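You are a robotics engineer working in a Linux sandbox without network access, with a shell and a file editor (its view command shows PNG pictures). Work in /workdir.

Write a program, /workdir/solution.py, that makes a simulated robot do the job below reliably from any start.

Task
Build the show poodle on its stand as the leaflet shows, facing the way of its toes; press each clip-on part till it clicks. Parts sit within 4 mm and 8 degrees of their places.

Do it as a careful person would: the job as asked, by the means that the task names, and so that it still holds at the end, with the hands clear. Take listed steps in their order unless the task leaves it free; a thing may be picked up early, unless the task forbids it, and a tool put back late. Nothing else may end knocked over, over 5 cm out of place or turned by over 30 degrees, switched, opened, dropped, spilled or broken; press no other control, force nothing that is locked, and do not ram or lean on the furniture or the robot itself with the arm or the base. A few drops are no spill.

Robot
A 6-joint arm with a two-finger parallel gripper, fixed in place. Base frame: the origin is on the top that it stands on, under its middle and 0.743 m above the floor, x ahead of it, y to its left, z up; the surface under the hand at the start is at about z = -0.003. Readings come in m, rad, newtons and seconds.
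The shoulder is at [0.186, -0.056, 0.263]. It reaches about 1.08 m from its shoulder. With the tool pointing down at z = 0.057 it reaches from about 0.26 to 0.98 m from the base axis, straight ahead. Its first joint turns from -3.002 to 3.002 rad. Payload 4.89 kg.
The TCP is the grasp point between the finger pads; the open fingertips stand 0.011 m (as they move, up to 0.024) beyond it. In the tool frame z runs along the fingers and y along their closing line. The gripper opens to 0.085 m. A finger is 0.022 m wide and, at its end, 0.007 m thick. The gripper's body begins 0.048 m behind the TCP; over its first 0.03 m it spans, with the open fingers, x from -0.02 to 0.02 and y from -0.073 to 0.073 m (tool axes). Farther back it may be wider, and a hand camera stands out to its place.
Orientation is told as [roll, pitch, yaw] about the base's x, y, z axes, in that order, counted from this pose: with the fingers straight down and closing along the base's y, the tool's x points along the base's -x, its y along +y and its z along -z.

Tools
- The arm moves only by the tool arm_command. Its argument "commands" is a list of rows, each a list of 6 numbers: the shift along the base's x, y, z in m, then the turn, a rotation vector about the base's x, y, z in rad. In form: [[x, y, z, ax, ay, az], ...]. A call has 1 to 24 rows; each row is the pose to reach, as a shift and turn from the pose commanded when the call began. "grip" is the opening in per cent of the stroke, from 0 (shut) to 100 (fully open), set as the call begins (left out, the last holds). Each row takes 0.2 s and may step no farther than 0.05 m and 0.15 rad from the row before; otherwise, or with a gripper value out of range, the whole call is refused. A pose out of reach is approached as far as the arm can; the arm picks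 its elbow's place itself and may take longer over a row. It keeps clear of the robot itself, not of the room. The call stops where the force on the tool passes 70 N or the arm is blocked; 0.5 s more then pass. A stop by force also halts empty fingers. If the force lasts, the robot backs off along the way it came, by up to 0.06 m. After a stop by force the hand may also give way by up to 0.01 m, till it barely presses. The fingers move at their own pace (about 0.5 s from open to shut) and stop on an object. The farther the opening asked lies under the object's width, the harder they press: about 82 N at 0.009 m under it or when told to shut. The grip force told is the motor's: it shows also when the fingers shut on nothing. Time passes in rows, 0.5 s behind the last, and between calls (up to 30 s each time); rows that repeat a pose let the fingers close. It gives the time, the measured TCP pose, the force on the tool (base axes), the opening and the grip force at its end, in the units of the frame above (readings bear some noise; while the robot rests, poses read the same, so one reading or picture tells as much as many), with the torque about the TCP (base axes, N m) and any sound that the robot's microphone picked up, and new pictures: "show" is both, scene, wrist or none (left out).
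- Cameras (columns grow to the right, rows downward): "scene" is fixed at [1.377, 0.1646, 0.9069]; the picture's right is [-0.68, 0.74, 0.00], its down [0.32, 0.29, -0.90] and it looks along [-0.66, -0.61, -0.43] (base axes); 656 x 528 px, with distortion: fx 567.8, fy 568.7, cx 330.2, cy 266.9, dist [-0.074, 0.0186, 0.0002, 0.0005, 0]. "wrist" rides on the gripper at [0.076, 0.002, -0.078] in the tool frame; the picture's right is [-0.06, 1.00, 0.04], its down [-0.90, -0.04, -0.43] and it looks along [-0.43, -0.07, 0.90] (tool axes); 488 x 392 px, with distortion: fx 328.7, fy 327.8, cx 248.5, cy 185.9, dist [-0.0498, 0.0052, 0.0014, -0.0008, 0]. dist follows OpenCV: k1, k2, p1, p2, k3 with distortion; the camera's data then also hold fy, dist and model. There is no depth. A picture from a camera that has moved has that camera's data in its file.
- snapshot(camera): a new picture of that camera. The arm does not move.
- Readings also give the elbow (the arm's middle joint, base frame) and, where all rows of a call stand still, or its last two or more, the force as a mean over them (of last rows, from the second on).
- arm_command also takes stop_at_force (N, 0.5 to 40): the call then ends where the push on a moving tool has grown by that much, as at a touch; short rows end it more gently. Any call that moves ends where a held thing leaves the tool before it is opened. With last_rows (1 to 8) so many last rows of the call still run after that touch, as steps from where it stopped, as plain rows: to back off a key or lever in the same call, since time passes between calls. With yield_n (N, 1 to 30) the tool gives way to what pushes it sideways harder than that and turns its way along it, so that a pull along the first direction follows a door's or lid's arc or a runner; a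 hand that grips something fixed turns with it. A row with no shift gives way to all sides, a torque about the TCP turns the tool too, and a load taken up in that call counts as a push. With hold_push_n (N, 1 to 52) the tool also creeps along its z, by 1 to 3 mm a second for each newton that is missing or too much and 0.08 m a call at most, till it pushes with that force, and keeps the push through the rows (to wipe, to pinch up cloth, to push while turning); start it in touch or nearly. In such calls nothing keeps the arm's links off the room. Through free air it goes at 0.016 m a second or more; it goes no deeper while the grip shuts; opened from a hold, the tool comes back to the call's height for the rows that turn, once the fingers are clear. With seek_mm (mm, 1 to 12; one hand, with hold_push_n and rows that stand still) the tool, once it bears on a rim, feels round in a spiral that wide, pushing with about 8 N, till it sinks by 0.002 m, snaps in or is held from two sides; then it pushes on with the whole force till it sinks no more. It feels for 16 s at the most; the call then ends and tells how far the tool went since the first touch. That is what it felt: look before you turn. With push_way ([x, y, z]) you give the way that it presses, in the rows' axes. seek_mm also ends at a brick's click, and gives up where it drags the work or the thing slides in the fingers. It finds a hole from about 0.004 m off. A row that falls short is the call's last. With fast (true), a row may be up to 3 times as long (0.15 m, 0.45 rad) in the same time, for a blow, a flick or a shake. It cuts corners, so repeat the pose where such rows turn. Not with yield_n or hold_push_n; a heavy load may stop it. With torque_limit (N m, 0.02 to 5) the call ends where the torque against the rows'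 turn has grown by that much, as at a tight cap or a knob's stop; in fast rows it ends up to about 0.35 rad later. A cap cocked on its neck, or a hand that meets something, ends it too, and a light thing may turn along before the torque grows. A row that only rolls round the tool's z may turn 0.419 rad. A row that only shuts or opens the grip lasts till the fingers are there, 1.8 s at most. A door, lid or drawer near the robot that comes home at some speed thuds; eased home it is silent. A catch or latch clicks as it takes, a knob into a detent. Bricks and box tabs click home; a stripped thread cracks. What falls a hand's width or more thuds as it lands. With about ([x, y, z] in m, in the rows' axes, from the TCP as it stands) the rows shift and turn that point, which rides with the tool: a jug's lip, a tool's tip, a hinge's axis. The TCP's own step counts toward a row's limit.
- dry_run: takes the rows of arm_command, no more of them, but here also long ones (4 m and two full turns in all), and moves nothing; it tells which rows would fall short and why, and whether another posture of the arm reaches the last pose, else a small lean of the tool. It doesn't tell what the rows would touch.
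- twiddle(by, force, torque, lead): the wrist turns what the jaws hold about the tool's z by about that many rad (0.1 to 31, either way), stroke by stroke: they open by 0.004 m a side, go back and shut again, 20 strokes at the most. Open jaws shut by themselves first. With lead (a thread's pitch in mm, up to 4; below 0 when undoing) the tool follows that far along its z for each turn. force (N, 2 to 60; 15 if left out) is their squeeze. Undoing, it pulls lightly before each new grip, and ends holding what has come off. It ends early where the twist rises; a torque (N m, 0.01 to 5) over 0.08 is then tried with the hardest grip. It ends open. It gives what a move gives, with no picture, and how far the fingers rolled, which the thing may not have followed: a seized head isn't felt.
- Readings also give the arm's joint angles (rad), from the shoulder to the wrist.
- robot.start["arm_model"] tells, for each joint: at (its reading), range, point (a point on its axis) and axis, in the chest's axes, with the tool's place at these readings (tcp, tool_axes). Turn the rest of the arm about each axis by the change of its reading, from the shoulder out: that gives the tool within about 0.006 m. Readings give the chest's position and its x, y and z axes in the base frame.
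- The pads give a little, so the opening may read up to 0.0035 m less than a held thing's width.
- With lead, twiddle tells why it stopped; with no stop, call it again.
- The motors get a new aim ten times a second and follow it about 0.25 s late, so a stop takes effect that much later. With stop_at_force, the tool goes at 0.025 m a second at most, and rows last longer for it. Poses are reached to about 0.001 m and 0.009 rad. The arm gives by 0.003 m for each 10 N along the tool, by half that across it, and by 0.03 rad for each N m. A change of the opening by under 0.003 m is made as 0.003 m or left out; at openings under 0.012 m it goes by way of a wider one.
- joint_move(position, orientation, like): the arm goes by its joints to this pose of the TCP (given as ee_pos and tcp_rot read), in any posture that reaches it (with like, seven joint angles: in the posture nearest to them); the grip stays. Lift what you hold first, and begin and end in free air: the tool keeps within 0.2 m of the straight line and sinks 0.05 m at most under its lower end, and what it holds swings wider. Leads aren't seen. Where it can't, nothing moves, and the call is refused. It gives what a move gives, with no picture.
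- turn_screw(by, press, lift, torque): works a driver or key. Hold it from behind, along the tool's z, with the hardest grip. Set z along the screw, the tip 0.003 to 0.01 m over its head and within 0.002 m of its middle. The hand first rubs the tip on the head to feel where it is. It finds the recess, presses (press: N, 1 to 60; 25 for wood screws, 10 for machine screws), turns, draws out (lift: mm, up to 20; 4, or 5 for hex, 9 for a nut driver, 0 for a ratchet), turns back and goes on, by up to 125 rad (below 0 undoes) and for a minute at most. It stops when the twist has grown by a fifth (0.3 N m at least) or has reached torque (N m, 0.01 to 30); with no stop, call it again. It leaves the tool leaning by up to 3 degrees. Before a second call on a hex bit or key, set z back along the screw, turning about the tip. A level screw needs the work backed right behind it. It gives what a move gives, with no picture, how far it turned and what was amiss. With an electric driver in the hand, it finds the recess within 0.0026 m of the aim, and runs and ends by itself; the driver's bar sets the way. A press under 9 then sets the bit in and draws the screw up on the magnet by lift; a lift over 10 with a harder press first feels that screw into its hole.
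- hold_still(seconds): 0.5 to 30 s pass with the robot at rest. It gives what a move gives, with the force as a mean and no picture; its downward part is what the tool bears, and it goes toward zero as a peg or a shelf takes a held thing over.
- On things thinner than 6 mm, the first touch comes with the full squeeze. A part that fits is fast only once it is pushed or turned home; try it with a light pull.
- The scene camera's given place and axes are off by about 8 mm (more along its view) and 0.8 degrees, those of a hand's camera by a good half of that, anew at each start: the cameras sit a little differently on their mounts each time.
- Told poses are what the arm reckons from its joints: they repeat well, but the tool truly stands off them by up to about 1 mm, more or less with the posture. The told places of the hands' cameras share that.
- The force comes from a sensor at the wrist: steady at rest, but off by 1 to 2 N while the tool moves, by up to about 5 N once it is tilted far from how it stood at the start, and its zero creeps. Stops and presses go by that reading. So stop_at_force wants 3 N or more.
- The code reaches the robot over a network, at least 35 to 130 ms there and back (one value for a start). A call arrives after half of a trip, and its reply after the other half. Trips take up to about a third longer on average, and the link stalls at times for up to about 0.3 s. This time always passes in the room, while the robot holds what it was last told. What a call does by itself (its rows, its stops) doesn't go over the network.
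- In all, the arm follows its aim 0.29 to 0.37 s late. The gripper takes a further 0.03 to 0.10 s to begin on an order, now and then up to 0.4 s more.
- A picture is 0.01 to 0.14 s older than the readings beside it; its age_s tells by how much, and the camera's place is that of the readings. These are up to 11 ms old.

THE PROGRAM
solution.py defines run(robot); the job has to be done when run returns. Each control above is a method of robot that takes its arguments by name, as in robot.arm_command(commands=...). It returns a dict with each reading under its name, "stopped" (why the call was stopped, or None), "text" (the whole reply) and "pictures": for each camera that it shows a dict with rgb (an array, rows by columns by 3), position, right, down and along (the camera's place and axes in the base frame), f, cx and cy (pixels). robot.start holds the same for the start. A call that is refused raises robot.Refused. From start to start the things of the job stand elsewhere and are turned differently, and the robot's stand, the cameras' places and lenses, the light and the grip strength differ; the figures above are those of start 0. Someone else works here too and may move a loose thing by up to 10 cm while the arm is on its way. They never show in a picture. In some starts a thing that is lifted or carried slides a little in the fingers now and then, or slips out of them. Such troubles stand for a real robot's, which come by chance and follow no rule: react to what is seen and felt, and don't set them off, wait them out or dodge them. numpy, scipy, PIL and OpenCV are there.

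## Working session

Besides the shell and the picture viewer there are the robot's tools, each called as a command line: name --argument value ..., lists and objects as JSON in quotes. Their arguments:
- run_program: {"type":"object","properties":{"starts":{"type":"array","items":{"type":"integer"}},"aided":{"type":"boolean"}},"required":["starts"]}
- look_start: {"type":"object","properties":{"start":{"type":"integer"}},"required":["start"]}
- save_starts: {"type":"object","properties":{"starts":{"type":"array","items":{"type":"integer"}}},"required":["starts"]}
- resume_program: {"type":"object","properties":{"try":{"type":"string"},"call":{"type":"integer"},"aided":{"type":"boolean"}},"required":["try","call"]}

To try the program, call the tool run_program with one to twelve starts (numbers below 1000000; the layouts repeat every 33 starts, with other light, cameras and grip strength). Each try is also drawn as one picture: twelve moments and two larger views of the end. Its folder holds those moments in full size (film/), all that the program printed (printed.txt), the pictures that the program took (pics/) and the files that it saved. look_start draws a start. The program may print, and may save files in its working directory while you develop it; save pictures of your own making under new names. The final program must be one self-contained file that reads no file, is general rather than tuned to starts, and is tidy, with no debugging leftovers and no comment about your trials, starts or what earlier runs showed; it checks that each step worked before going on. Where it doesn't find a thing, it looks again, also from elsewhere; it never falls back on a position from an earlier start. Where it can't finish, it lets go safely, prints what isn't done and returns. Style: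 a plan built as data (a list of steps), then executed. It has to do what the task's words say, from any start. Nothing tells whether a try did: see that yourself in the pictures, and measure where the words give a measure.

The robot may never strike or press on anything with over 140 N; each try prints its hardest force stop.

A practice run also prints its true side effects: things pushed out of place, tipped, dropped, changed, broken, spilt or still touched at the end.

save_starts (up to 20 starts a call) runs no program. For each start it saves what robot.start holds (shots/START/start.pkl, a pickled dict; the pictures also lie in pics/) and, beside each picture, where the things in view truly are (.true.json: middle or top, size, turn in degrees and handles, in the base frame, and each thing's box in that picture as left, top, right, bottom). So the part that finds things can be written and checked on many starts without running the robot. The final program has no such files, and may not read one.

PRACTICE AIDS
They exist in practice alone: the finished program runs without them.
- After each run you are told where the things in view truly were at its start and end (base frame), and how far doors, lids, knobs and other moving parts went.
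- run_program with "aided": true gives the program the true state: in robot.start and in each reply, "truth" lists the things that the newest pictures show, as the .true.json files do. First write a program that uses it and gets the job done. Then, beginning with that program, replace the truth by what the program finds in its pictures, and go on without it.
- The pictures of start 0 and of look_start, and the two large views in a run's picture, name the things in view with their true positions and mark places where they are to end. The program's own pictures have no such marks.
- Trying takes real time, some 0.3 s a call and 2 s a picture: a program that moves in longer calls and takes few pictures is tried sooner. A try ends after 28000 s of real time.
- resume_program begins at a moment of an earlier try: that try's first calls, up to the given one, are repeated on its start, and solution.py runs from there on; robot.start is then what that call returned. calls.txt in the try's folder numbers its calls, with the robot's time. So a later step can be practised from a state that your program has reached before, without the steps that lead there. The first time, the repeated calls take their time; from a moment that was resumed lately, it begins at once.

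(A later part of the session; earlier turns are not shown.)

```bash
cd /workdir && sed -n 1,250p src/60_build.py
```

```text
# ----------------------------------------------------------------------------------- building

# A step puts a part on `seat` (mm, in the frame of the part `carrier`). It meets its pin `entry` mm
# above the seat, and is clear of everything `clear` mm above it.
Step = namedtuple("Step", "kind carrier seat entry clear")

PLAN = [
    *[Step(CUFF, STAND, (x, y, 32.5), 49.5, 49.5) for x, y in FEET],
    *[Step(HIND_LEG, STAND, (x, y, 60.5), 21.5, 21.5) for x, y in FEET[:2]],
    *[Step(FORELEG, STAND, (x, y, 60.5), 21.5, 21.5) for x, y in FEET[2:]],
    Step(BODY, STAND, (0, 0, 122.5), 12.5, 12.5),
    Step(NECK, BODY, (58, 0, 57.5), 58, 58),
    Step(MANE, BODY, (58, 0, 57.5), 42, 58),
    Step(COLLAR, BODY, (58, 0, 79.5), 20, 36),
    Step(HEAD, BODY, (58, 0, 99.5), 16, 16),
    *[Step(EAR, HEAD, (0, y, 2.6), 18, 40) for y in (36, -36)],
    Step(TOPKNOT, HEAD, (0, 0, 39.8), 12.2, 12.2),
    Step(TAIL, BODY, (-68, 0, 57.5), 13, 13),
    Step(POMPOM, TAIL, (0, 0, 36), 11, 11),
]
CARRIERS = {step.carrier for step in PLAN}

# stages: how often the part must be put down before it can be fitted; swivel: how the shutting fingers move it.
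Grasp = namedtuple("Grasp", "merit tool width opening stages swivel")
MAX_SLANT = np.radians(33)  # between the fingers and a part's axis, for fitting it
CLIP_FORCE, SEAT_FORCE = 58.0, 7.0
MAX_SLIP = 4.5 * MM  # a part that has slid farther in the fingers is put down and taken anew


def jaw_frames(thing):
    """Tool axes for taking the thing, each with the point to take it at and a handicap."""
    kind, axis = thing.kind, thing.axis
    point = thing.world(kind.grip * EZ)
    if kind.jaws:
        lines = [(thing.pose.R @ turn(roll * EX) @ heading(np.radians(jaw)), point, 6 * abs(roll))
                 for jaw in kind.jaws for roll in (0, 0.25, -0.25, 0.5, -0.5)]
    elif abs(axis[2]) > 0.8:
        lines = [(line, point + kind.aside * np.cross(line, axis), 0)
                 for line in (thing.pose.R @ heading(angle) for angle in np.arange(24) * np.pi / 12)]
    else:
        level = unit(np.cross(axis, EZ))
        lines = [(side * turn(roll * axis) @ level, point + offset * MM * axis, 5 * abs(roll) + 0.7 * abs(offset) ** 0.5)
                 for side in (1, -1) for roll in (0, 0.2, -0.2, 0.4, -0.4)
                 for offset in (0, 6, -6, -26, -38) if offset * MM > -0.9 * kind.grip]
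        lines += [(side * axis, thing.centre + offset * MM * level, 2 + 0.3 * abs(offset))
                  for side in (1, -1) for offset in (0, 3.5, -3.5, 7, -7)]
    for line, place, handicap in lines:
        down = -axis if axis[2] > 0.8 else unit(line * line[2] - EZ)
        for pitch in np.radians([0, 12, -12, 20, -20, 25, -25, 31, -31, 38, -38, 46, -46, 60, -60]):
            z = turn(pitch * line) @ unit(down - line * (down @ line))
            yield np.c_[np.cross(line, z), line, z], place, handicap


def grasps(lying, arm, yaw=0.0):
    """Ways to take a thing, the best first: with room round the fingers, and fit to set it upright.

    With `yaw`, the fingers come askew and turn the thing by that much as they shut.
    """
    pivot, obstacles, found = lying.world(lying.kind.grip * EZ), arm.room.obstacles(lying), []
    swivel = Pose(pivot, turn(yaw * EZ)) @ Pose(-pivot)
    thing = lying.at(swivel @ lying.pose)
    cloud, before = thing.cloud, lying.cloud
    if yaw and thing.contains(obstacles.points, -MM).any():
        return []
    for R, point, handicap in jaw_frames(thing):
        if yaw and abs(R[:, 1] @ thing.axis) > 0.5:
            continue
        slant = angle_between(R[:, 2], -thing.axis)
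        for depth in MM * np.array([9, 6, 3.5, 1.5]):
            width = np.ptp(pinched((cloud - point) @ R, depth))
            tool = Pose(point + R[:, 2] * (depth - tip_reach(min(width, STROKE))), R)
            if width > STROKE - 0.005 or arm.linkage.joints(tool) is None:
                break
            lift = max(1.2 * MM - obstacles.above(tool, width, obstacles.floor)[0], 0) / max(-R[2, 2], 0.1)
            if lift > 3 * MM:
                continue
            tool, depth = backed_off(tool, lift), depth - lift
            pads, rest = obstacles.above(thing.pose.inverse() @ tool, width + 0.01, lambda points: 0)
            can_stand = pads > 0.5 * MM and rest > 4 * MM
            stages = 0 if slant < MAX_SLANT and can_stand else 1 if can_stand else 2
            merit = (-handicap - 8 * abs(yaw) - 5 * stages - 3 * min(slant, MAX_SLANT) - 1.5 * min(slant, 1.4) ** 2
                     - 8 * max(slant - 2, 0) - 1.5 * angle_between(R[:, 2], -EZ) ** 2
                     - 0.1 * (9 - depth / MM) - 0.4 * max(3.5 - depth / MM, 0) - 0.15 * arm.effort(tool))
            found.append(Grasp(merit, tool, width, None, stages, swivel))
    rated = []
    for grasp in sorted(found, key=lambda grasp: -grasp.merit):
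        if len(rated) > 40 and grasp.merit + 8 < max(other.merit for other in rated) - 3:
            break
        shut = obstacles.to_hand(grasp.tool, grasp.width)
        if shut < -4 * MM:
            continue
        back = backed_off(grasp.tool, 0.03)
        span = 2 * np.abs(pinched(grasp.tool.inverse()(before), tip_reach(grasp.width))).max()
        spare, opening = max((min(arm.clearance(grasp.tool, gap, obstacles), arm.clearance(back, gap, obstacles),
                                  obstacles.to_points(grasp.tool, gap, before), shut, 4 * MM), gap)
                             for gap in np.minimum(span + MM * np.array([16, 10, 6]), STROKE))
        if spare > -4 * MM:
            rated.append(grasp._replace(opening=opening, merit=grasp.merit + 2 * spare / MM + 4 * min(spare / MM, 0)))
    return sorted(rated, key=lambda grasp: -grasp.merit)


def shoves(thing, arm):
    """Ways to push a hemmed-in thing into the open with the shut fingers: (first tool pose, shift)."""
    obstacles, cloud = arm.room.obstacles(thing), thing.cloud
    leans = [np.zeros(3)] + [lean * heading(angle) for lean in (0.3, 0.6, 0.9) for angle in np.arange(8) * np.pi / 4]
    for least, shift in itertools.product((0, -2 * MM), arm.room.escapes(thing)):
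        way = unit(shift)
        behind = np.r_[thing.centre[:2], cloud[:, 2].min()] + way * (((cloud - thing.centre) @ way).min() - 0.015)
        places = [behind + aside * MM * np.cross(EZ, way) + share * np.ptp(cloud[:, 2]) * EZ
                  for aside in (0, 7, -7) for share in (0.3, 0.65)]
        for place, lean, yaw in itertools.product(places, leans, bearing(way) + np.arange(4) * np.pi / 2):
            tool = backed_off(Pose(place, turn(lean) @ turn(yaw * EZ) @ TOOL_DOWN), tip_reach(0))
            if all(arm.clearance(tool.shifted(share * shift), 0, obstacles) > least for share in (0, 0.6, 1.1)):
                yield tool, shift + 0.005 * way
                break


def backed_off(tool, distance):
    return tool.shifted(-distance * tool.R[:, 2])


def skew(thing, pose):
    """The angle by which a part is off a pose; a round part may be turned any way about its axis."""
    return length(rotvec_of(thing.pose.R @ pose.R.T)) if thing.kind.jaws else angle_between(thing.axis, pose.R[:, 2])


class Builder:
    """Carries out the steps."""

    def __init__(self, robot):
        self.room = Room()
        self.arm = Arm(robot, self.room)
        self.lookout = Lookout(self.arm, self.room)
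        self.failed_grasps, self.unclicked = [], []

    def carry_out(self, step):
        """Takes a part, stands it up if need be, fits it and checks it; tries again where that goes wrong."""
        arm, reason = self.arm, "it could not be brought to its place"
        for _ in range(15):
            clicks = arm.clicks
            try:
                try:
                    if arm.load:
                        self.set_down()
                    self.pick(step, *self.choose(step.kind))
                    thing = self.fit(step)
                except Dropped as dropped:
                    reason, thing = dropped, dropped.thing
                    arm.grip(arm.gap + 0.03)
                    arm.follow([backed_off(arm.pose, 0.05)], 0.01)
                if thing and self.confirm(step, thing, clicks):
                    return
            except Trouble as trouble:
                reason = trouble
        raise Trouble(f"{step.kind.name}: {reason}")

    def choose(self, kind):
        """A loose part of this kind, freshly measured, with its pictures."""
        for _ in range(6):
            self.lookout.find_missing(kind)
            parts = [thing for thing in self.room.loose if thing.kind is kind]
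            if not parts:
                break
            thing = min(parts, key=self.awkwardness)
            views = self.lookout.measure(thing)
            if views:
                return thing, views
        raise Lost(f"no {kind.name} was found")

    def awkwardness(self, thing):
        space = self.room.obstacles(thing).tree.query(thing.cloud)[0].min()
        return length(thing.centre) - 10 * min(space, 0.03) - (thing.axis[2] > 0.9) - 10 * thing.centre[2]

    def best_grasps(self, step, thing):
        """The grasps in order of merit; those that failed before, or do not allow the fit, drop back."""
        options = []
        for yaw in (0, 0.4, -0.4, 0.75, -0.75) if abs(thing.axis[2]) < 0.3 and not thing.kind.jaws else (0,):
            if all(grasp.merit < -9 - 8 * abs(yaw) for grasp in options):
                options += [grasp._replace(merit=grasp.merit - 10 * sum(
                    length(tool.p - grasp.tool.p) < 5 * MM and np.abs(np.diag(tool.R.T @ grasp.tool.R)).min() > 0.96
                    for tool in self.failed_grasps)) for grasp in grasps(thing, self.arm, yaw)[:150]]
        while options:
            options.sort(key=lambda grasp: grasp.merit)
            grasp = options.pop()
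            if not grasp.stages and not self.seatings(step, thing.at(grasp.tool.inverse() @ thing.pose), grasp.width, 12):
                options.append(grasp._replace(merit=grasp.merit - 5, stages=1))
            else:
                yield grasp

    def shove(self, thing):
        """Pushes a hemmed-in part into the open; tells whether there was a way to."""
        arm = self.arm
        for tool, shift in itertools.islice(shoves(thing, arm), 10):
            if arm.travel(backed_off(tool, 0.035), 0):
                reached = arm.feel_to(tool, 0.004, 4)
                if reached:
                    arm.follow([tool.shifted(shift)], 0.004, stop_at_force=3)
                arm.shift(-0.04 * tool.R[:, 2])
                if reached:
                    self.room.lose(thing)
                    return True
        return False

    def pick(self, step, thing, views):
        arm = self.arm
        for grasp in itertools.islice(self.best_grasps(step, thing), 60):
            rise = max(-grasp.tool.inverse()(thing.cloud)[:, 2].min() + tip_reach(grasp.opening), 0)
            ready = backed_off(grasp.tool, min(rise, 0.045) + 0.012)
            if arm.travel(ready, grasp.opening):
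                break
        else:
            self.shove(thing)
            raise Trouble("there is no way to take it")
        if grasp.merit < -17 and self.shove(thing):
            raise Trouble("it lay too close to something")
        view, seen, others = arm.picture(), thing.at(thing.pose), self.room.besides(thing)
        adjust([seen], views + [view], ties(2 * MM, 0.03), others, (4, 2.5, 2))
        if agreement(seen, [view], others) < 0.45:
            raise Trouble("it has moved")
        goal = grasp.tool.shifted(seen.centre - thing.centre)
        thing.pose = seen.pose
        if not self.close_on(thing, grasp, goal):
            self.failed_grasps.append(goal)
            arm.grip(grasp.opening)
            arm.follow([ready], 0.01)
            raise Trouble("the fingers did not get hold of it")
        self.room.loose.remove(thing)
        arm.load = thing.at(arm.pose.inverse() @ grasp.swivel @ thing.pose)
        arm.load.nudge(-EY * np.mean(pinched(arm.load.cloud, tip_reach(arm.gap))))
        arm.follow([arm.pose.shifted(0.016 * EZ)], 0.006)
        arm.follow(arm.linkage.sweep(arm.joints, arm.raised(arm.pose, arm.pose.p[2] + 0.02)), 0.015)
        self.check_load()

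    def check_load(self, rise=0.0):
        """Measures the held part and gives the picture; if it has slid, the hand rises and the try is given up."""
        view = self.arm.picture()
        if self.lookout.measure_load(view) > MAX_SLIP:
            self.arm.shift(rise * EZ)
            raise Trouble("it slid in the fingers")
        return view

    def close_on(self, thing, grasp, goal):
        """Brings the open fingers round the part and shuts them; tells whether they hold it."""
        arm = self.arm
        if not (arm.feel_to(goal, 0.004, 6) and arm.settle(goal, 0.8 * MM)):
            return False
        arm.grip(grasp.width - 0.011)
        if thing.kind.soft and arm.reading["grasp_force"] < 9:
            arm.grip(grasp.width - 0.0145)
        return -4 < (grasp.width - arm.gap) / MM < (14 if thing.kind.soft else 6) and arm.reading["grasp_force"] > 5
```

```bash
cd /workdir && sed -n 250,490p src/60_build.py
```

```text
        return -4 < (grasp.width - arm.gap) / MM < (14 if thing.kind.soft else 6) and arm.reading["grasp_force"] > 5

    def let_go(self, opening):
        """Opens the fingers and draws the hand back from the part; gives the part."""
        arm = self.arm
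        thing, arm.load = arm.load.at(arm.held.pose), None
        arm.grip(opening)
        arm.follow([backed_off(arm.pose, 0.048)], 0.01)
        return thing

    def placings(self, load, gap, poses, rise):
        """Those of a held part's poses that leave room for the hand: (pose, opening), the best first."""
        arm, obstacles, rated = self.arm, self.room.obstacles(), []
        opening = min(max(gap, np.ptp(pinched(load.cloud, tip_reach(gap)))) + 0.01, STROKE)
        for pose in poses:
            tool = pose @ load.pose.inverse()
            effort = max(arm.effort(tool), arm.effort(tool.shifted(rise * EZ)), arm.effort(backed_off(tool, 0.05)))
            spare = min(obstacles.to_hand(tool, gap), 8 * MM) if effort < np.inf else 0
            for at in (tool, tool.shifted(rise * EZ), backed_off(tool, 0.025), backed_off(tool, 0.05)):
                if spare > 0:
                    spare = min(spare, arm.clearance(at, opening, obstacles))
            if spare > 0:
                rated.append((spare / MM - 0.4 * effort, pose, opening))
        return [entry[1:] for entry in best_first(rated)]

    def seatings(self, step, load, gap, turns):
        yaws = [0] if step.kind.jaws else np.arange(turns) * 2 * np.pi / turns
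        seat = self.room.seat(step) @ Pose(R=np.eye(3) if step.kind.jaws else turn(-EZ * bearing(load.pose.R[1])))
        return self.placings(load, gap, [seat @ Pose(R=turn(yaw * EZ)) for yaw in yaws], step.clear * MM * load.scale + 0.015)

    def resting_poses(self, lean, drop):
        """Free places for the held part with its axis at this lean, `drop` over the ground: (pose, opening)."""
        arm, load = self.arm, self.arm.load
        level = unit(np.cross(load.axis, EY)) if abs(load.axis[1]) < 0.7 else EZ
        up = np.cos(lean) * load.axis - np.sin(lean) * level * np.sign(level[2])
        rest = load.at(Pose(R=swing(up, EZ) @ load.pose.R))
        rest.nudge(-np.r_[rest.centre[:2], rest.cloud[:, 2].min() - drop])
        for spot in self.room.free_spots(length(rest.cloud[:, :2]).max(), arm.pose.p, arm.linkage.base):
            poses = [Pose(spot, turn(yaw * EZ)) @ rest.pose for yaw in np.arange(16) * np.pi / 8]
            yield from self.placings(load, arm.gap, poses, 0.025)[:8 if lean or load.kind.jaws else 3]

    def resting_places(self):
        """Where to put the held part down: as upright as the grasp allows, and where it can be taken well again."""
        load = self.arm.load
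        leans = (0, 20, 40, 55, 65, 75, 85, 100, 120, 150, 180) if load.kind in (TOPKNOT, POMPOM) else load.kind.leans
        for drop in (0, 0.004, 0.012):
            awkward = []
            for lean in np.radians(leans):
                for pose, opening in itertools.islice(self.resting_poses(lean, drop), 10):
                    if any(grasp.stages <= (lean > 0) for grasp in grasps(load.at(pose), self.arm)[:1]):
                        yield pose, opening
                    else:
                        awkward.append((pose, opening))
            yield from awkward

    def set_down(self):
        """Puts the held part on a free spot."""
        arm = self.arm
        for pose, opening in itertools.islice(self.resting_places(), 15):
            above = pose.shifted(0.025 * EZ) @ arm.load.pose.inverse()
            if arm.travel(above):
                slip = self.lookout.measure_load(arm.picture())
                if MAX_SLIP < slip < np.inf:
                    raise Trouble("it slid in the fingers")
                tool = self.tool_for(pose) if pose.R[2, 2] > 0.99 else pose @ arm.load.pose.inverse()
                if arm.feel_to(tool.shifted(4 * MM * EZ), 0.004, 5) or slip == np.inf:
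                    arm.follow([tool.shifted(-1.5 * MM * EZ)], 0.001, stop_at_force=3)
                    self.room.loose.append(self.let_go(opening))
                    return
                arm.follow([above], 0.01)
        raise Trouble("there is no place to put it down")

    def tool_for(self, seat):
        """The tool pose that brings the held part to the seat; a round part keeps its turn."""
        held = self.arm.held
        R = seat.R if held.kind.jaws else swing(held.axis, seat.R[:, 2]) @ held.pose.R
        return Pose(seat.p, R) @ self.arm.load.pose.inverse()

    def fit(self, step):
        """Sets the held part on its pin, pushes it home and gives it; None if this grasp does not allow that."""
        arm = self.arm
        if angle_between(arm.load.axis, -EZ) > MAX_SLANT + 0.1:
            return None
        clear = step.clear * MM * self.room.scale + 0.015
        for pose, opening in self.seatings(step, arm.load, arm.gap, 36)[:8]:
            if arm.travel(pose.shifted(clear * EZ) @ arm.load.pose.inverse()):
                break
        else:
            return None
        for _ in range(3):
            home = self.align(step)
            idle = arm.force
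            if self.thread(step, home, idle):
                arm.push(idle, CLIP_FORCE if step.kind.clips else SEAT_FORCE, home.p[2] - 0.007)
                arm.ease(idle)
                return self.let_go(opening)
            arm.follow([arm.pose.shifted((home.p[2] + clear - arm.pose.p[2]) * EZ)], 0.005)
        raise Trouble("it would not go onto its pin")

    def align(self, step):
        """Brings the held part's bore just over its pin, by sight; gives the tool's pose for the seated part."""
        arm, entry = self.arm, step.entry * MM * self.room.scale
        for height in (entry + 0.005, entry + 0.003):
            view = self.check_load(0.04)
            if not self.lookout.measure_model([view], [arm.held]):
                arm.shift(0.04 * EZ)
                self.lookout.find_model()
                raise Trouble("the stand has moved")
            home = self.tool_for(self.room.seat(step))
            arm.settle(home.shifted(height * EZ), 0.5 * MM)
        return home

    def thread(self, step, home, idle):
        """Slides the held part down its pin, feeling for the bore if need be; tells whether it is on the pin."""
        arm, entry = self.arm, step.entry * MM * self.room.scale
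        if not arm.feel_to(home.shifted((entry - 0.006) * EZ), 0.0015, 6) and arm.pose.p[2] - home.p[2] > entry - 0.0035:
            arm.rest(4, hold_push_n=8, seek_mm=4, push_way=[0, 0, -1])
        for tries_left in (2, 1, 0):
            arm.ease(idle)
            above = arm.pose.p[2] - home.p[2]
            if above < 0.007:
                return True
            if tries_left:
                arm.follow([arm.pose.shifted((0.002 - above) * EZ)], 0.003, stop_at_force=12)
        self.check_load(entry + 0.03)
        return above < entry - 0.003

    def confirm(self, step, thing, clicks):
        """Looks whether the part that left the hand sits in its place, and presses it if it has not clicked."""
        room = self.room
        room.loose.append(thing)
        for presses_left in (2, 1, 0):
            if length((thing.pose.p - room.seat(step).p)[:2]) > 0.015 or not self.lookout.measure_seated(thing, step):
                room.lose(thing)
                return False
            seat = room.seat(step)
            off = thing.pose.p - seat.p
            if self.arm.clicks > clicks if step.kind.clips else length(off) < 0.003 and skew(thing, seat) < 0.1:
                break
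            if not step.kind.clips or length(off[:2]) > 0.004 or angle_between(thing.axis, EZ) > 0.15:
                return False
            if presses_left:
                self.press_on(thing)
        else:
            self.unclicked.append(step.kind.name)
        yaw = bearing(thing.pose.R[:, 0]) if step.kind.jaws else 0
        thing.pose = Pose(thing.pose.p, turn(yaw * EZ)) if step.kind in CARRIERS else seat
        room.loose.remove(thing)
        room.built.append(thing)
        return True

    def come_down(self, place, yaws, gap, obstacles):
        """Lowers the open fingers round a place of the model, tips level with it; gives the idle force, or None."""
        arm = self.arm
        tools = [place @ Pose(tip_reach(0) * EZ, turn(yaw * EZ) @ TOOL_DOWN) for yaw in yaws]
        rated = [(min(arm.clearance(tool, gap, obstacles), 0.01), tool) for tool in tools]
        for _, tool in best_first((spare - MM * arm.effort(tool), tool) for spare, tool in rated if spare > -MM):
            if arm.travel(tool.shifted(0.05 * EZ), gap):
                idle = arm.force
                arm.settle(tool.shifted(0.03 * EZ), 0.5 * MM)
                if arm.feel_to(tool, 0.004, 6):
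                    return idle
                arm.shift(0.04 * EZ)
        return None

    def press_on(self, thing):
        """Presses on a seated part with the fingertips, shut round any pin on its top; tells whether it clicked."""
        arm, clicks = self.arm, self.arm.clicks
        top = Pose(thing.world((thing.pieces[0].points[:, 2].max() + 3 * MM) * EZ))
        idle = self.come_down(top, np.arange(16) * np.pi / 8, 0.016, self.room.obstacles(thing))
        if idle is not None:
            arm.grip(0)
            arm.push(idle, CLIP_FORCE, arm.pose.p[2] - 0.012)
            arm.ease(idle)
            arm.grip(0.016)
            arm.shift(0.04 * EZ)
        return arm.clicks > clicks

    def straighten_head(self):
        """Turns the head the way of the toes, by closing the fingers on its muzzle where that belongs."""
        arm, room = self.arm, self.room
        head = room.head[0]
        muzzle = Pose(head.pose.p, room.built[0].pose.R) @ Pose(np.array([46, 0, 10]) * MM * room.scale)
        width = 0.022 * room.scale
        gap = min(width + 0.016 + 2.6 * abs(head.local(muzzle.p)[1]), STROKE)
        if self.come_down(muzzle, (0, np.pi), gap, room.obstacles()) is not None:
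            arm.grip(width - 0.002)
            arm.grip(width + 0.016)
            arm.shift(0.06 * EZ)

    def inspect(self):
        """Looks the finished model over and straightens its head; gives what is still amiss."""
        room = self.room
        stand = room.built[0]
        for tries_left in (2, 1, 0):
            views = self.arm.look(stand.world(0.16 * EZ), 0.3, 4, (0.6, 0.9, 1.15), subject=stand)
            if not self.lookout.measure_model(views):
                self.lookout.find_model()
            elif tries_left and angle_between(room.head[0].pose.R[:, 0], stand.pose.R[:, 0]) > np.radians(2.5):
                self.straighten_head()
            else:
                break
        places, amiss = {STAND: stand}, [f"the {name} did not click" for name in self.unclicked]
        for step, thing in zip(PLAN, room.built[1:]):
            place = places[step.kind] = thing.at(Pose(places[step.carrier].world(np.array(step.seat) * MM), stand.pose.R))
            adjust([thing], views, ties(2 * MM, 0.02), room.built)
            gain = agreement(thing, views, room.built) - agreement(place, views, room.besides(thing))
            if gain > 0.2 and (length(thing.centre - place.centre) > 4 * MM or skew(thing, place.pose) > np.radians(8)):
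                amiss.append(f"the {step.kind.name} is out of place")
        return amiss

    def withdraw(self):
        """Puts down what the hand holds and takes the hand clear of the bench."""
        arm = self.arm
        with suppress(Trouble):
            if arm.load:
                self.set_down()
        with suppress(Trouble):
            if arm.load:
                arm.follow([arm.pose.shifted(-arm.pose.p[2] * EZ)], 0.005, stop_at_force=5)
                self.let_go(arm.gap + 0.02)
            arm.rise(Lookout.HEIGHT + 0.08)


def run(robot):
    builder, steps = Builder(robot), list(PLAN)
    try:
        builder.lookout.survey([step.kind for step in steps])
        while steps:
            builder.carry_out(steps[0])
            steps.pop(0)
        amiss = builder.inspect()
    except (Trouble, Lost) as trouble:
        amiss = [str(trouble), "still to be fitted: " + (", ".join(step.kind.name for step in steps) or "nothing")]
    builder.withdraw()
    print("Not done: " + "; ".join(amiss) if amiss else "The poodle is built, and every clip-on part has clicked.")
```

```bash
cd /workdir && cat src/10_solids.py src/15_parts.py src/50_survey.py
```

```text
# ------------------------------------------------------------------------------------ shapes

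class Piece:
    """A convex piece of a shape, given in mm. With `facing` it is the flat mouth of a bore."""

    def __init__(self, points, colour, facing=None):
        self.points = np.asarray(points, float) * MM
        self.colour = colour
        self.facing = facing
        self.centre = (self.points.min(0) + self.points.max(0)) / 2
        self.radius = length(self.points - self.centre).max()

    @cached_property
    def planes(self):
        return np.unique(ConvexHull(self.points).equations.round(6), axis=0)


def lathe(profile, colour, at=(0, 0, 0), axis=EZ, facing=None, sides=32):
    """A turned piece from its (height, radius) pairs."""
    angles = np.arange(sides) * 2 * np.pi / sides
    rings = [np.c_[r * np.cos(angles), r * np.sin(angles), np.full(sides, z)] for z, r in profile]
    return Piece(np.vstack(rings) @ swing(EZ, axis).T + at, colour, facing)


def ball(radius, half_height, middle, colour, low=-np.inf, high=np.inf, at=(0, 0, 0), rings=11):
    """A spheroid round height `middle`, cut off at the heights `low` and `high`."""
    ends = np.arcsin(np.clip((np.array([low, high]) - middle) / half_height, -0.999, 0.999))
    return lathe([(middle + half_height * np.sin(a), radius * np.cos(a)) for a in np.linspace(*ends, rings)], colour, at)


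def pin(radius, low, high, colour="steel", at=(0, 0, 0)):
    return lathe([(low, radius), (high - radius, radius), (high, radius / 2)], colour, at, sides=16)


def mouth(radius, height, side):
    return lathe([(height, radius)], "bore", facing=side * EZ)


def block(xs, ys, zs, colour):
    return Piece(list(itertools.product(xs, ys, zs)), colour)


def joined(pieces):
    return Piece(np.vstack([piece.points for piece in pieces]) / MM, pieces[0].colour)


class Kind:
    """A sort of part: upright, its axis is z and its underside lies at z = 0.

    grip: height (mm) at which it is taken; aside: how far (mm) off the pads' middle; leans: angles
    (degrees) of its axis in its ways of resting; jaws: closing directions (degrees), where it is not
    round; clips: whether it clicks; reversible: whether it is alike at both ends.
    """

    def __init__(self, name, pieces, grip=0, leans=(0,), aside=0, jaws=None, clips=False, reversible=False):
        self.name, self.pieces, self.grip, self.aside = name, pieces, grip * MM, aside * MM
        self.leans, self.jaws, self.clips, self.reversible = leans, jaws, clips, reversible
        self.colour = pieces[0].colour
        self.soft = self.colour == "yellow"
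        self.bead = self.soft and not reversible  # its outline hardly tells where its bore is
        self.points = np.vstack([piece.points for piece in pieces])
        self.centre = (self.points.min(0) + self.points.max(0)) / 2
        self.radius = length(self.points - self.centre).max()

    @cached_property
    def cloud(self):
        """Points all over the surface, a few mm apart."""
        points, spacing = [], max(2.5 * MM, self.radius / 30)
        for piece in self.pieces:
            if piece.facing is None:
                for a, b, c in piece.points[ConvexHull(piece.points).simplices]:
                    shares = np.linspace(0, 1, int(max(length(b - a), length(c - a), length(c - b)) * 1.5 / spacing) + 2)
                    u, v = (grid.reshape(-1, 1) for grid in np.meshgrid(shares, shares))
                    points.append(a + u * (b - a) + u * v * (c - b))
        points = np.vstack(points)
        return points[np.unique((points / spacing).round(), axis=0, return_index=True)[1]]


def stand_pieces():
    pieces = [joined([lathe([(3.2, 15), (15, 15)], "plate", (x, y, 0)) for x in (-89.6, 89.6) for y in (-39.7, 39.7)])]
    for x, y in FEET:
        pieces += [lathe([(15, 12), (19.6, 13.8), (30, 9.8), (32.5, 9)], "pink", (x, y, 0)), pin(3, 32.5, 82, at=(x, y, 0))]
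        pieces += [ball(5.35, 5.35, 19.3, "pink", at=(x + ahead, y + aside, 0), rings=7)
                   for ahead, aside in ((15.6, 0), (12.8, 7), (12.8, -7))]
    return pieces


def body_pieces():
    sections = [(-83.5, 7, 6, 38), (-80, 15, 13, 37.5), (-72, 24, 19.5, 36.5), (-58, 27.5, 22.5, 36), (-40, 26, 21, 37.2),
                (-20, 22.5, 18.4, 39), (0, 24.2, 21.4, 36.5), (20, 27, 24.6, 34.3), (40, 28.6, 25, 34.6),
                (58, 28.5, 25, 35), (72, 24.3, 22, 36), (80, 17.6, 16.5, 36.4), (85.3, 9.5, 7, 37)]
    angles = np.arange(32) * np.pi / 16
    rings = [np.c_[np.full(32, x), wide * np.cos(angles), z + high * np.sin(angles)] for x, wide, high, z in sections]
    return ([Piece(np.vstack(rings[a:b + 1]), "pink") for a, b in ((6, 12), (5, 6), (4, 5), (0, 4))]
            + [lathe([(0, 10.8), (30, 10.8)], "pink", (x, y, 0)) for x, y in FEET]
            + [lathe([(45, 16), (57.5, 16)], "pink", (58, 0, 0)), pin(4, 57.5, 115.5, "post", (58, 0, 0)),
               lathe([(45, 8.7), (57.5, 8.7)], "pink", (-68, 0, 0)), pin(2.6, 57.5, 70.5, "post", (-68, 0, 0))])


def head_pieces():
    return [lathe([(0, 14.4), (8.7, 21), (20, 23), (32, 20.2), (39.8, 13.2)], "pink"),
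            lathe([(10, 13.4), (52.2, 8.55)], "pink", (0, 0, 15.4), EX), block((-5, 5), (-41, 41), (0, 2.6), "pink"),
            pin(2.6, 39.8, 52), pin(2.6, 2.6, 20.6, at=(0, 36, 0)), pin(2.6, 2.6, 20.6, at=(0, -36, 0)),
            ball(4, 4, 18.4, "steel", at=(53.2, 0, 0), rings=7)]


def leg_pieces(thigh):
    return [lathe(thigh, "pink"), lathe([(0, 8.6), thigh[0]], "pink"), pin(3.6, 62, 74.4, "pink"), mouth(3.4, 0, -1)]


def ring_pieces(outside, bore, height):
    return [outside, mouth(bore, height, 1), mouth(bore, 0, -1)]


FEET = ((-55, 18), (-55, -18), (55, 18), (55, -18))
STAND = Kind("stand", stand_pieces(), jaws=())
CUFF = Kind("ankle cuff", ring_pieces(ball(16.9, 18.3, 14, "yellow", 0, 28), 3.3, 28), 14, (0, 90), reversible=True)
HIND_LEG = Kind("hind leg", leg_pieces([(27.2, 8.6), (43.5, 15.25), (54.2, 16.6), (62.2, 13.9)]), 50, (0, 82), clips=True)
FORELEG = Kind("foreleg", leg_pieces([(26.4, 8.6), (58.2, 11), (62.1, 10.6)]), 50, (0, 88), clips=True)
BODY = Kind("body", body_pieces(), 36, jaws=(90, -90))
NECK = Kind("neck", ring_pieces(lathe([(0, 11), (42, 11)], "pink"), 4.35, 42), 25, (0, 90), reversible=True)
MANE = Kind("mane ring", ring_pieces(ball(29.15, 16.75, 11, "yellow", 0, 22), 11.5, 22), 11, reversible=True)
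COLLAR = Kind("collar", ring_pieces(lathe([(0, 16.55), (11, 16.55)], "red"), 11.5, 11), 7, (0, 90), reversible=True)
HEAD = Kind("head", head_pieces(), 20, jaws=(63, -63, 117, -117), clips=True)
EAR = Kind("ear", [ball(12.1, 21.9, 16.4, "yellow", 0), mouth(3, 0, -1)], 18, (0, 88), aside=4, clips=True)
TOPKNOT = Kind("topknot", [ball(21.4, 16.1, 12, "yellow", 0), mouth(3, 0, -1)], 12, (0, 180), clips=True)
TAIL = Kind("tail", [lathe([(0, 7.05), (19.7, 6.6), (36, 5.1)], "pink"), pin(2.6, 36, 47), mouth(3, 0, -1)], 21, (0, 91),
            clips=True)
POMPOM = Kind("pompom", [ball(14.6, 14.2, 10.65, "yellow", 0), mouth(3, 0, -1)], 10.65, (0, 180), clips=True)


class Thing:
    """A part of some kind, at a pose and in the kit's size."""

    def __init__(self, kind, pose, scale=1.0):
        self.kind, self.pose, self.scale = kind, pose, scale
        self.pieces = kind.pieces

    def at(self, pose):
        return Thing(self.kind, pose, self.scale)

    def world(self, points):
        return self.pose(np.asarray(points) * self.scale)

    def local(self, points):
        return self.pose.inverse()(points) / self.scale

    @property
    def centre(self):
        return self.world(self.kind.centre)

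    @property
    def axis(self):
        return self.pose.R[:, 2]

    @property
    def cloud(self):
        return self.world(self.kind.cloud)

    def nudge(self, shift, rotvec=(0, 0, 0), growth=0.0):
        centre, R = self.centre + shift, turn(rotvec) @ self.pose.R
        self.scale += growth
        self.pose = Pose(centre - R @ self.kind.centre * self.scale, R)

    def squash(self, way, width):
        """Flattens the outline along `way`, as fingers that are `width` apart do to a soft part."""
        way = self.pose.R.T @ way
        share = np.clip(1 - width / (np.ptp(self.kind.points @ way) * self.scale), 0, 0.12)
        self.pieces = [Piece((piece.points - share * np.outer((piece.points - self.kind.centre) @ way, way)) / MM,
                             piece.colour, piece.facing) for piece in self.kind.pieces]

    def shows_in(self, view):
        return bool(view.holds(view.project(self.world(self.kind.points[::8]))).any())

    def overlaps(self, other, eye):
        a, b = self.centre - eye, other.centre - eye
        return angle_between(a, b) < 1.2 * (self.kind.radius / length(a) + other.kind.radius / length(b))

    def contains(self, points, margin=0.0):
        local = self.local(points)
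        inside = np.zeros(len(local), bool)
        for piece in self.pieces:
            near = length(local - piece.centre) < piece.radius + margin
            if piece.facing is None and near.any():
                inside[near] |= (local[near] @ piece.planes[:, :3].T + piece.planes[:, 3]).max(1) < margin
        return inside


class Group(Thing):
    """Several things as one, in the frame of the first."""

    def __init__(self, members):
        first = members[0]
        pieces = [Piece(first.local(thing.world(piece.points)) / MM, piece.colour)
                  for thing in members for piece in thing.pieces if piece.facing is None]
        super().__init__(Kind("group", pieces), first.pose, first.scale)
        self.members = members

    def take_along(self):
        """Moves the members to where the group now is."""
        before = self.members[0].pose
        change = Pose(self.pose.p, turn(rotvec_of(self.pose.R @ before.R.T))) @ Pose(-before.p)
        for thing in self.members:
            thing.pose = change @ thing.pose


# ------------------------------------------------------------------------------------ looking

class Lookout:
    """Keeps the room's account of things true, by looking with the hand camera."""

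    HEIGHT = 0.36  # the TCP stays above this till the things on the bench are known

    def __init__(self, arm, room):
        self.arm, self.room = arm, room

    def from_above(self, target, offset):
        """A picture of the target from high up, as near to this offset from it as the arm gets."""
        for share in np.linspace(0, 0.8, 9):
            place = target + offset - self.arm.linkage.base * [1, 1, 0]
            sight = (share * (place - 0.55 * unit(place)) - offset) * [1, 1, 0] - (self.HEIGHT + 0.08) * EZ
            tool = self.arm.eye_pose(target, length(sight), bearing(sight), angle_between(sight, -EZ))
            if self.arm.travel(tool.shifted(EZ * max(self.HEIGHT - tool.p[2], 0)), STROKE):
                return [self.arm.picture()]
        return []

    def overview(self):
        """Finds the mats; gives their middles and pictures of the bench from high up."""
        arm, scene = self.arm, Camera()
        views = [View(arm.robot.start["pictures"]["scene"], scene)]
        arm.rise(self.HEIGHT + 0.04)
        ahead = bearing(arm.pose.p)
        for swivel in (0, 0.6, -0.6, 1.2, -1.2, 0):
            middles = spot_mats(views)
            if middles:
                views = self.tour(middles)
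                middles = spot_mats(views)
                if middles:
                    return middles, views
            else:
                views += self.from_above(0.7 * heading(ahead + swivel), -0.3 * heading(ahead + swivel))
                views.append(View(arm.robot.snapshot(camera="scene")["pictures"]["scene"], scene))
        raise Trouble("the mats with the parts were not found")

    def tour(self, middles):
        near, far = middles
        middle, along = (near + far) / 2, unit(far - near)
        front = np.cross(EZ, along) * np.sign(np.cross(EZ, along) @ middle)
        leaflet = middle - 0.22 * front
        stations = [(near, -0.2, 0.05), (near, -0.02, 0.22), (near, 0, -0.08), (near, 0.2, 0.03),
                    (leaflet - 0.06 * along, -0.06, 0.28), (leaflet, 0, 0.34), (leaflet + 0.06 * along, 0.06, 0.28),
                    (far, -0.2, 0.22), (far, -0.22, -0.02), (far, 0.03, -0.05), (far, 0.14, -0.28)]
        return [view for target, a, b in stations for view in self.from_above(target, a * along + b * front)]

    def survey(self, wanted):
        """Finds leaflet, stand, mats and the wanted parts, and calibrates the hand camera on them."""
        room = self.room
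        middles, views = self.overview()
        balance_white(views, middles)
        room.leaflet = find_leaflet(views, room.bench)
        close = self.find_stand(views, (middles[0] + middles[1]) / 2)
        stand = room.built[0]
        room.bench, room.scale = stand.pose.p[2], stand.scale
        room.leaflet = find_leaflet(views, room.bench)
        for view in views + close:
            view.add_screen(room.leaflet)
        room.mats = [Mat(views, middle, room.bench) for middle in middles]
        self.find_parts(wanted, views + close, [Chart(mat.pose.p, 0.33, 2 * MM) for mat in room.mats])
        sure = [thing for thing in room.loose if likeness(thing, best_views(views, thing.centre), room.things) > 0.85]
        adjust([stand] + sure, views + close, ties(0.01, (1e-3, 1e-3, 0.1)), room.loose, (2.5, 2), calibrate=True)
        room.bench, room.scale = stand.pose.p[2], stand.scale
        room.mats = [Mat(views, middle, room.bench) for middle in middles]
        self.note_pegs(views + close, stand.centre, np.inf)

    def find_stand(self, views, middle):
        """Measures the stand from near by, and which way its toes point; gives the new pictures."""
        for _, stand in candidates(STAND, 1.0, views, Chart(middle, 0.3, 2 * MM), self.room.bench)[:4]:
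            stand.pose = Pose(stand.pose.p, turn(EZ * bearing(stand.pose.R[:, 0])))
            self.room.built = [stand]
            close = self.arm.look(stand.centre, 0.29, 5, (0.15, 0.45, 0.7), subject=stand)
            adjust([stand], close, LEVEL, reaches=(16, 12, 8, 5, 3), calibrate=True)
            stand = max(stand, stand.at(stand.pose @ Pose(R=turn(np.pi * EZ))), key=lambda guess: agreement(guess, close))
            adjust([stand], close + views, LEVEL, reaches=(4, 2.5, 2), calibrate=True)
            if agreement(stand, close) > 0.7:
                self.room.built = [stand]
                return close
            self.arm.camera.correction = Pose()
        raise Trouble("the stand was not found")

    def find_parts(self, wanted, views, charts):
        """Adds to the loose parts those of the wanted kinds that the views show on the charts."""
        room, wanted = self.room, list(wanted)
        guesses = [guess for chart in charts for kind in dict.fromkeys(wanted)
                   for guess in candidates(kind, room.scale, views, chart, room.floor(chart.points(0.0)), room.things,
                                           4 + 2 * wanted.count(kind))]
        for score, thing in best_first(guesses):
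            if score > 0.7 and thing.kind in wanted and not any(clash(thing, other) for other in room.things):
                wanted.remove(thing.kind)
                room.loose.append(thing)

    def note_pegs(self, views, near, radius):
        """Renews what is known of the mats' pegs round a place; an upright part may hide one."""
        room = self.room
        hidden = [thing.pose.p for thing in room.loose if thing.axis[2] > 0.98 and radius == np.inf]
        feet = np.vstack([mat.pegs(views, room.things) for mat in room.mats] + hidden)
        shown = seen_values(views, room.pegs + Mat.PEG / 2 * EZ, lambda view: view.uncovered(room.things, 8))
        kept = (length(room.pegs - near) > radius) | (np.nansum(shown, 0) < 2)
        room.pegs = np.vstack([room.pegs[kept], feet[length(feet - near) <= radius]])

    def search(self, kind, places):
        """Looks at one place after another till a further part of this kind turns up."""
        room = self.room
        for place in places:
            before, place = len(room.loose), np.r_[place[:2], room.bench]
            views = self.arm.look(place, 0.33, 3, (0.2, 0.45, 0.7))
            if len(views) > 1:
                self.find_parts([kind], views, [Chart(place, 0.28, 2 * MM)])
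            if len(room.loose) > before:
                return

    def find_missing(self, kind):
        """Looks round where parts have gone missing, and all over the bench if none of this kind is known."""
        room = self.room
        first, second = (mat.pose.p for mat in room.mats)
        near = first
        while room.missing:
            thing = room.missing.pop()
            near = thing.centre
            self.search(thing.kind, [near])
        if not any(thing.kind is kind for thing in room.loose):
            aside = 0.35 * np.cross(EZ, second - first)
            places = [first + share * (second - first) + side * aside for side in (0, 1, -1) for share in (0, 0.5, 1, -0.4, 1.4)]
            self.search(kind, sorted(places, key=lambda place: length(place - near)))

    def identify(self, thing, views):
        """The ways in which a loose part may lie near its known place, as (likeness, thing), the best first."""
        room, kind, others = self.room, thing.kind, self.room.besides(thing)
        chart = Chart(thing.centre, kind.radius + 0.04, 1.5 * MM)
        kept = Thing(kind, thing.pose, room.scale)
        adjust([kept], views, ties(4 * MM, 0.1), others, (8, 5, 3, 2))
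        guesses = [(likeness(kept, views, others), kept)]
        guesses += candidates(kind, room.scale, views, chart, room.floor(chart.points(0.0)), others, 2)
        guesses = best_first((score + 0.02 * (guess.axis[2] > 0.9), guess) for score, guess in guesses
                             if not any(clash(guess, other) for other in others))
        if guesses and kind.bead:
            score, best = guesses[0]
            unseen = [(score, turned_to(best, EZ))] if kind is POMPOM else guesses
            return best_first(by_its_bore(best, views, others)) or unseen
        return guesses

    def measure(self, thing):
        """Measures a loose part from near by; gives the pictures, or None if it is no longer there."""
        room, kind, views = self.room, thing.kind, []
        for count in (2, 2 if kind.bead else 1):
            slants = (0.85, 1.05) if kind.bead and views else (0.35, 0.6, 0.85)
            views += self.arm.look(thing.centre, 0.14 + kind.radius, count, slants, views, thing)
            guesses = self.identify(thing, views) if len(views) > 1 else []
            score, best = guesses[0] if guesses else (0, None)
            rivals = [other + 0.06 for other, guess in guesses if guess.axis @ best.axis < 0.8 and not kind.reversible]
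            if score > max([0.8] + rivals) and kind is not POMPOM:
                break
        if score < 0.6:
            room.lose(thing)
            return None
        thing.pose, thing.scale = best.pose, room.scale
        if kind.reversible and thing.axis[2] < 0:
            thing.nudge(np.zeros(3), np.pi * thing.pose.R[:, 0])
        self.note_pegs(views, thing.centre, kind.radius + 0.025)
        return views

    def measure_load(self, view):
        """Finds how the held part sits in the fingers; gives how far it has slid, or infinity if it can't be made out."""
        arm, tool, before = self.arm, self.arm.pose, self.arm.held
        thing, score = None, 0.25
        swivel, roll = 0.1 if before.kind in (TOPKNOT, POMPOM) else 1.0, 0.05 if before.kind is BODY else 0.01
        stiffness = ties(np.array([3, 0.3, 3]) * MM, swivel * np.array([roll, 0.04, 0.01]), tool.R)
        lever = before.world(before.kind.grip * EZ) - before.centre
        stiffness[:3, 3:] = np.cross(lever, stiffness[:3, :3])
        slips = itertools.product((0, 5, 10, 15, -6), (0, 0.2, -0.2, 0.45, -0.45))
        for slide, pivot in sorted(slips, key=lambda slip: abs(slip[0]) + 30 * abs(slip[1])):
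            guess = arm.held
            guess.nudge(slide * MM * unit(tool.R[:, 1] * tool.R[2, 1] - EZ), swivel * pivot * tool.R[:, 1])
            adjust([guess], [view], stiffness, reaches=(12, 10, 8, 5, 3, 2))
            if agreement(guess, [view]) > score + 0.1:
                thing, score = guess, agreement(guess, [view])
            if score > 0.7:
                break
        if thing is None:
            return np.inf
        # One picture hardly tells the range, so a change of it counts only along with a shift that shows.
        shift, sight = thing.centre - before.centre, unit(thing.centre - view.pose.p)
        limit = 1.5 * length(np.cross(shift, sight))
        thing.nudge(sight * (np.clip(shift @ sight, -limit, limit) - shift @ sight))
        arm.load = thing.at(tool.inverse() @ thing.pose)
        return max(length(thing.centre - before.centre), length(thing.pose.p - before.pose.p))

    def measure_model(self, views, others=()):
        """Follows small shifts of the stand, and turns of the head; False if the stand is not where it was."""
        room = self.room
        model = Group(room.built)
        adjust([model], views, ties((3 * MM, 3 * MM, 0.01 * MM), (1e-5, 1e-5, 0.05)), others, (8, 5, 3, 2))
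        if agreement(model, views, others) < 0.5:
            return False
        model.take_along()
        if room.head:
            head, rest = Group(room.head), [*others, *(thing for thing in room.built if thing not in room.head)]
            guesses = [head.at(head.pose @ Pose(R=turn(yaw * EZ))) for yaw in (0, 0.12, -0.12, 0.3, -0.3)]
            for guess in guesses:
                adjust([guess], views, ties((2 * MM, 2 * MM, 0.01 * MM), (1e-5, 1e-5, 0.1)), rest, (8, 5, 3, 2))
            head.pose = max(guesses, key=lambda guess: agreement(guess, views, rest)).pose
            if agreement(head, views, rest) > 0.55:
                head.take_along()
        return True

    def find_model(self):
        """Finds the stand again after it has been moved."""
        room, model = self.room, Group(self.room.built)
        views = self.arm.look(model.centre, 0.36, 4, (0.3, 0.6, 0.85))
        guesses = [model] + [model.at(Pose(np.r_[stand.pose.p[:2], room.bench], turn(EZ * bearing(stand.pose.R[:, 0]))))
                             for _, stand in candidates(STAND, room.scale, views, Chart(model.pose.p, 0.3, 2 * MM), room.bench)]
        for guess in guesses:
            adjust([guess], views, ties((0.01, 0.01, 0.01 * MM), (1e-5, 1e-5, 0.3)), reaches=(12, 8, 5, 3, 2))
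        best = max(guesses, key=lambda guess: agreement(guess, views))
        if agreement(best, views) < 0.55:
            raise Lost("the stand was not found again")
        model.pose = best.pose
        model.take_along()

    def measure_seated(self, thing, step):
        """Measures a part that should be on the step's pin; False if it is not there."""
        views, guesses, others = [], [(0, thing)], self.room.besides(thing)
        for count in (2, 2):
            views += self.arm.look(thing.centre, 0.14 + thing.kind.radius, count, (0.6, 0.85, 1.1), views, thing)
            self.measure_model(views, [thing])
            for lift in np.arange(0, step.entry + 4, 4):
                guess = thing.at(self.room.seat(step).shifted(lift * MM * EZ))
                adjust([guess], views, ties(4 * MM, (0.01, 0.01, 0.1)), others, (6, 4, 2.5, 2))
                guesses = best_first(guesses + [(likeness(guess, views, others), guess)])
                if guesses[0][0] > 0.7:
                    thing.pose = guess.pose
                    return True
        score, guess = guesses[0]
        thing.pose = guess.pose
        return score > 0.5
```

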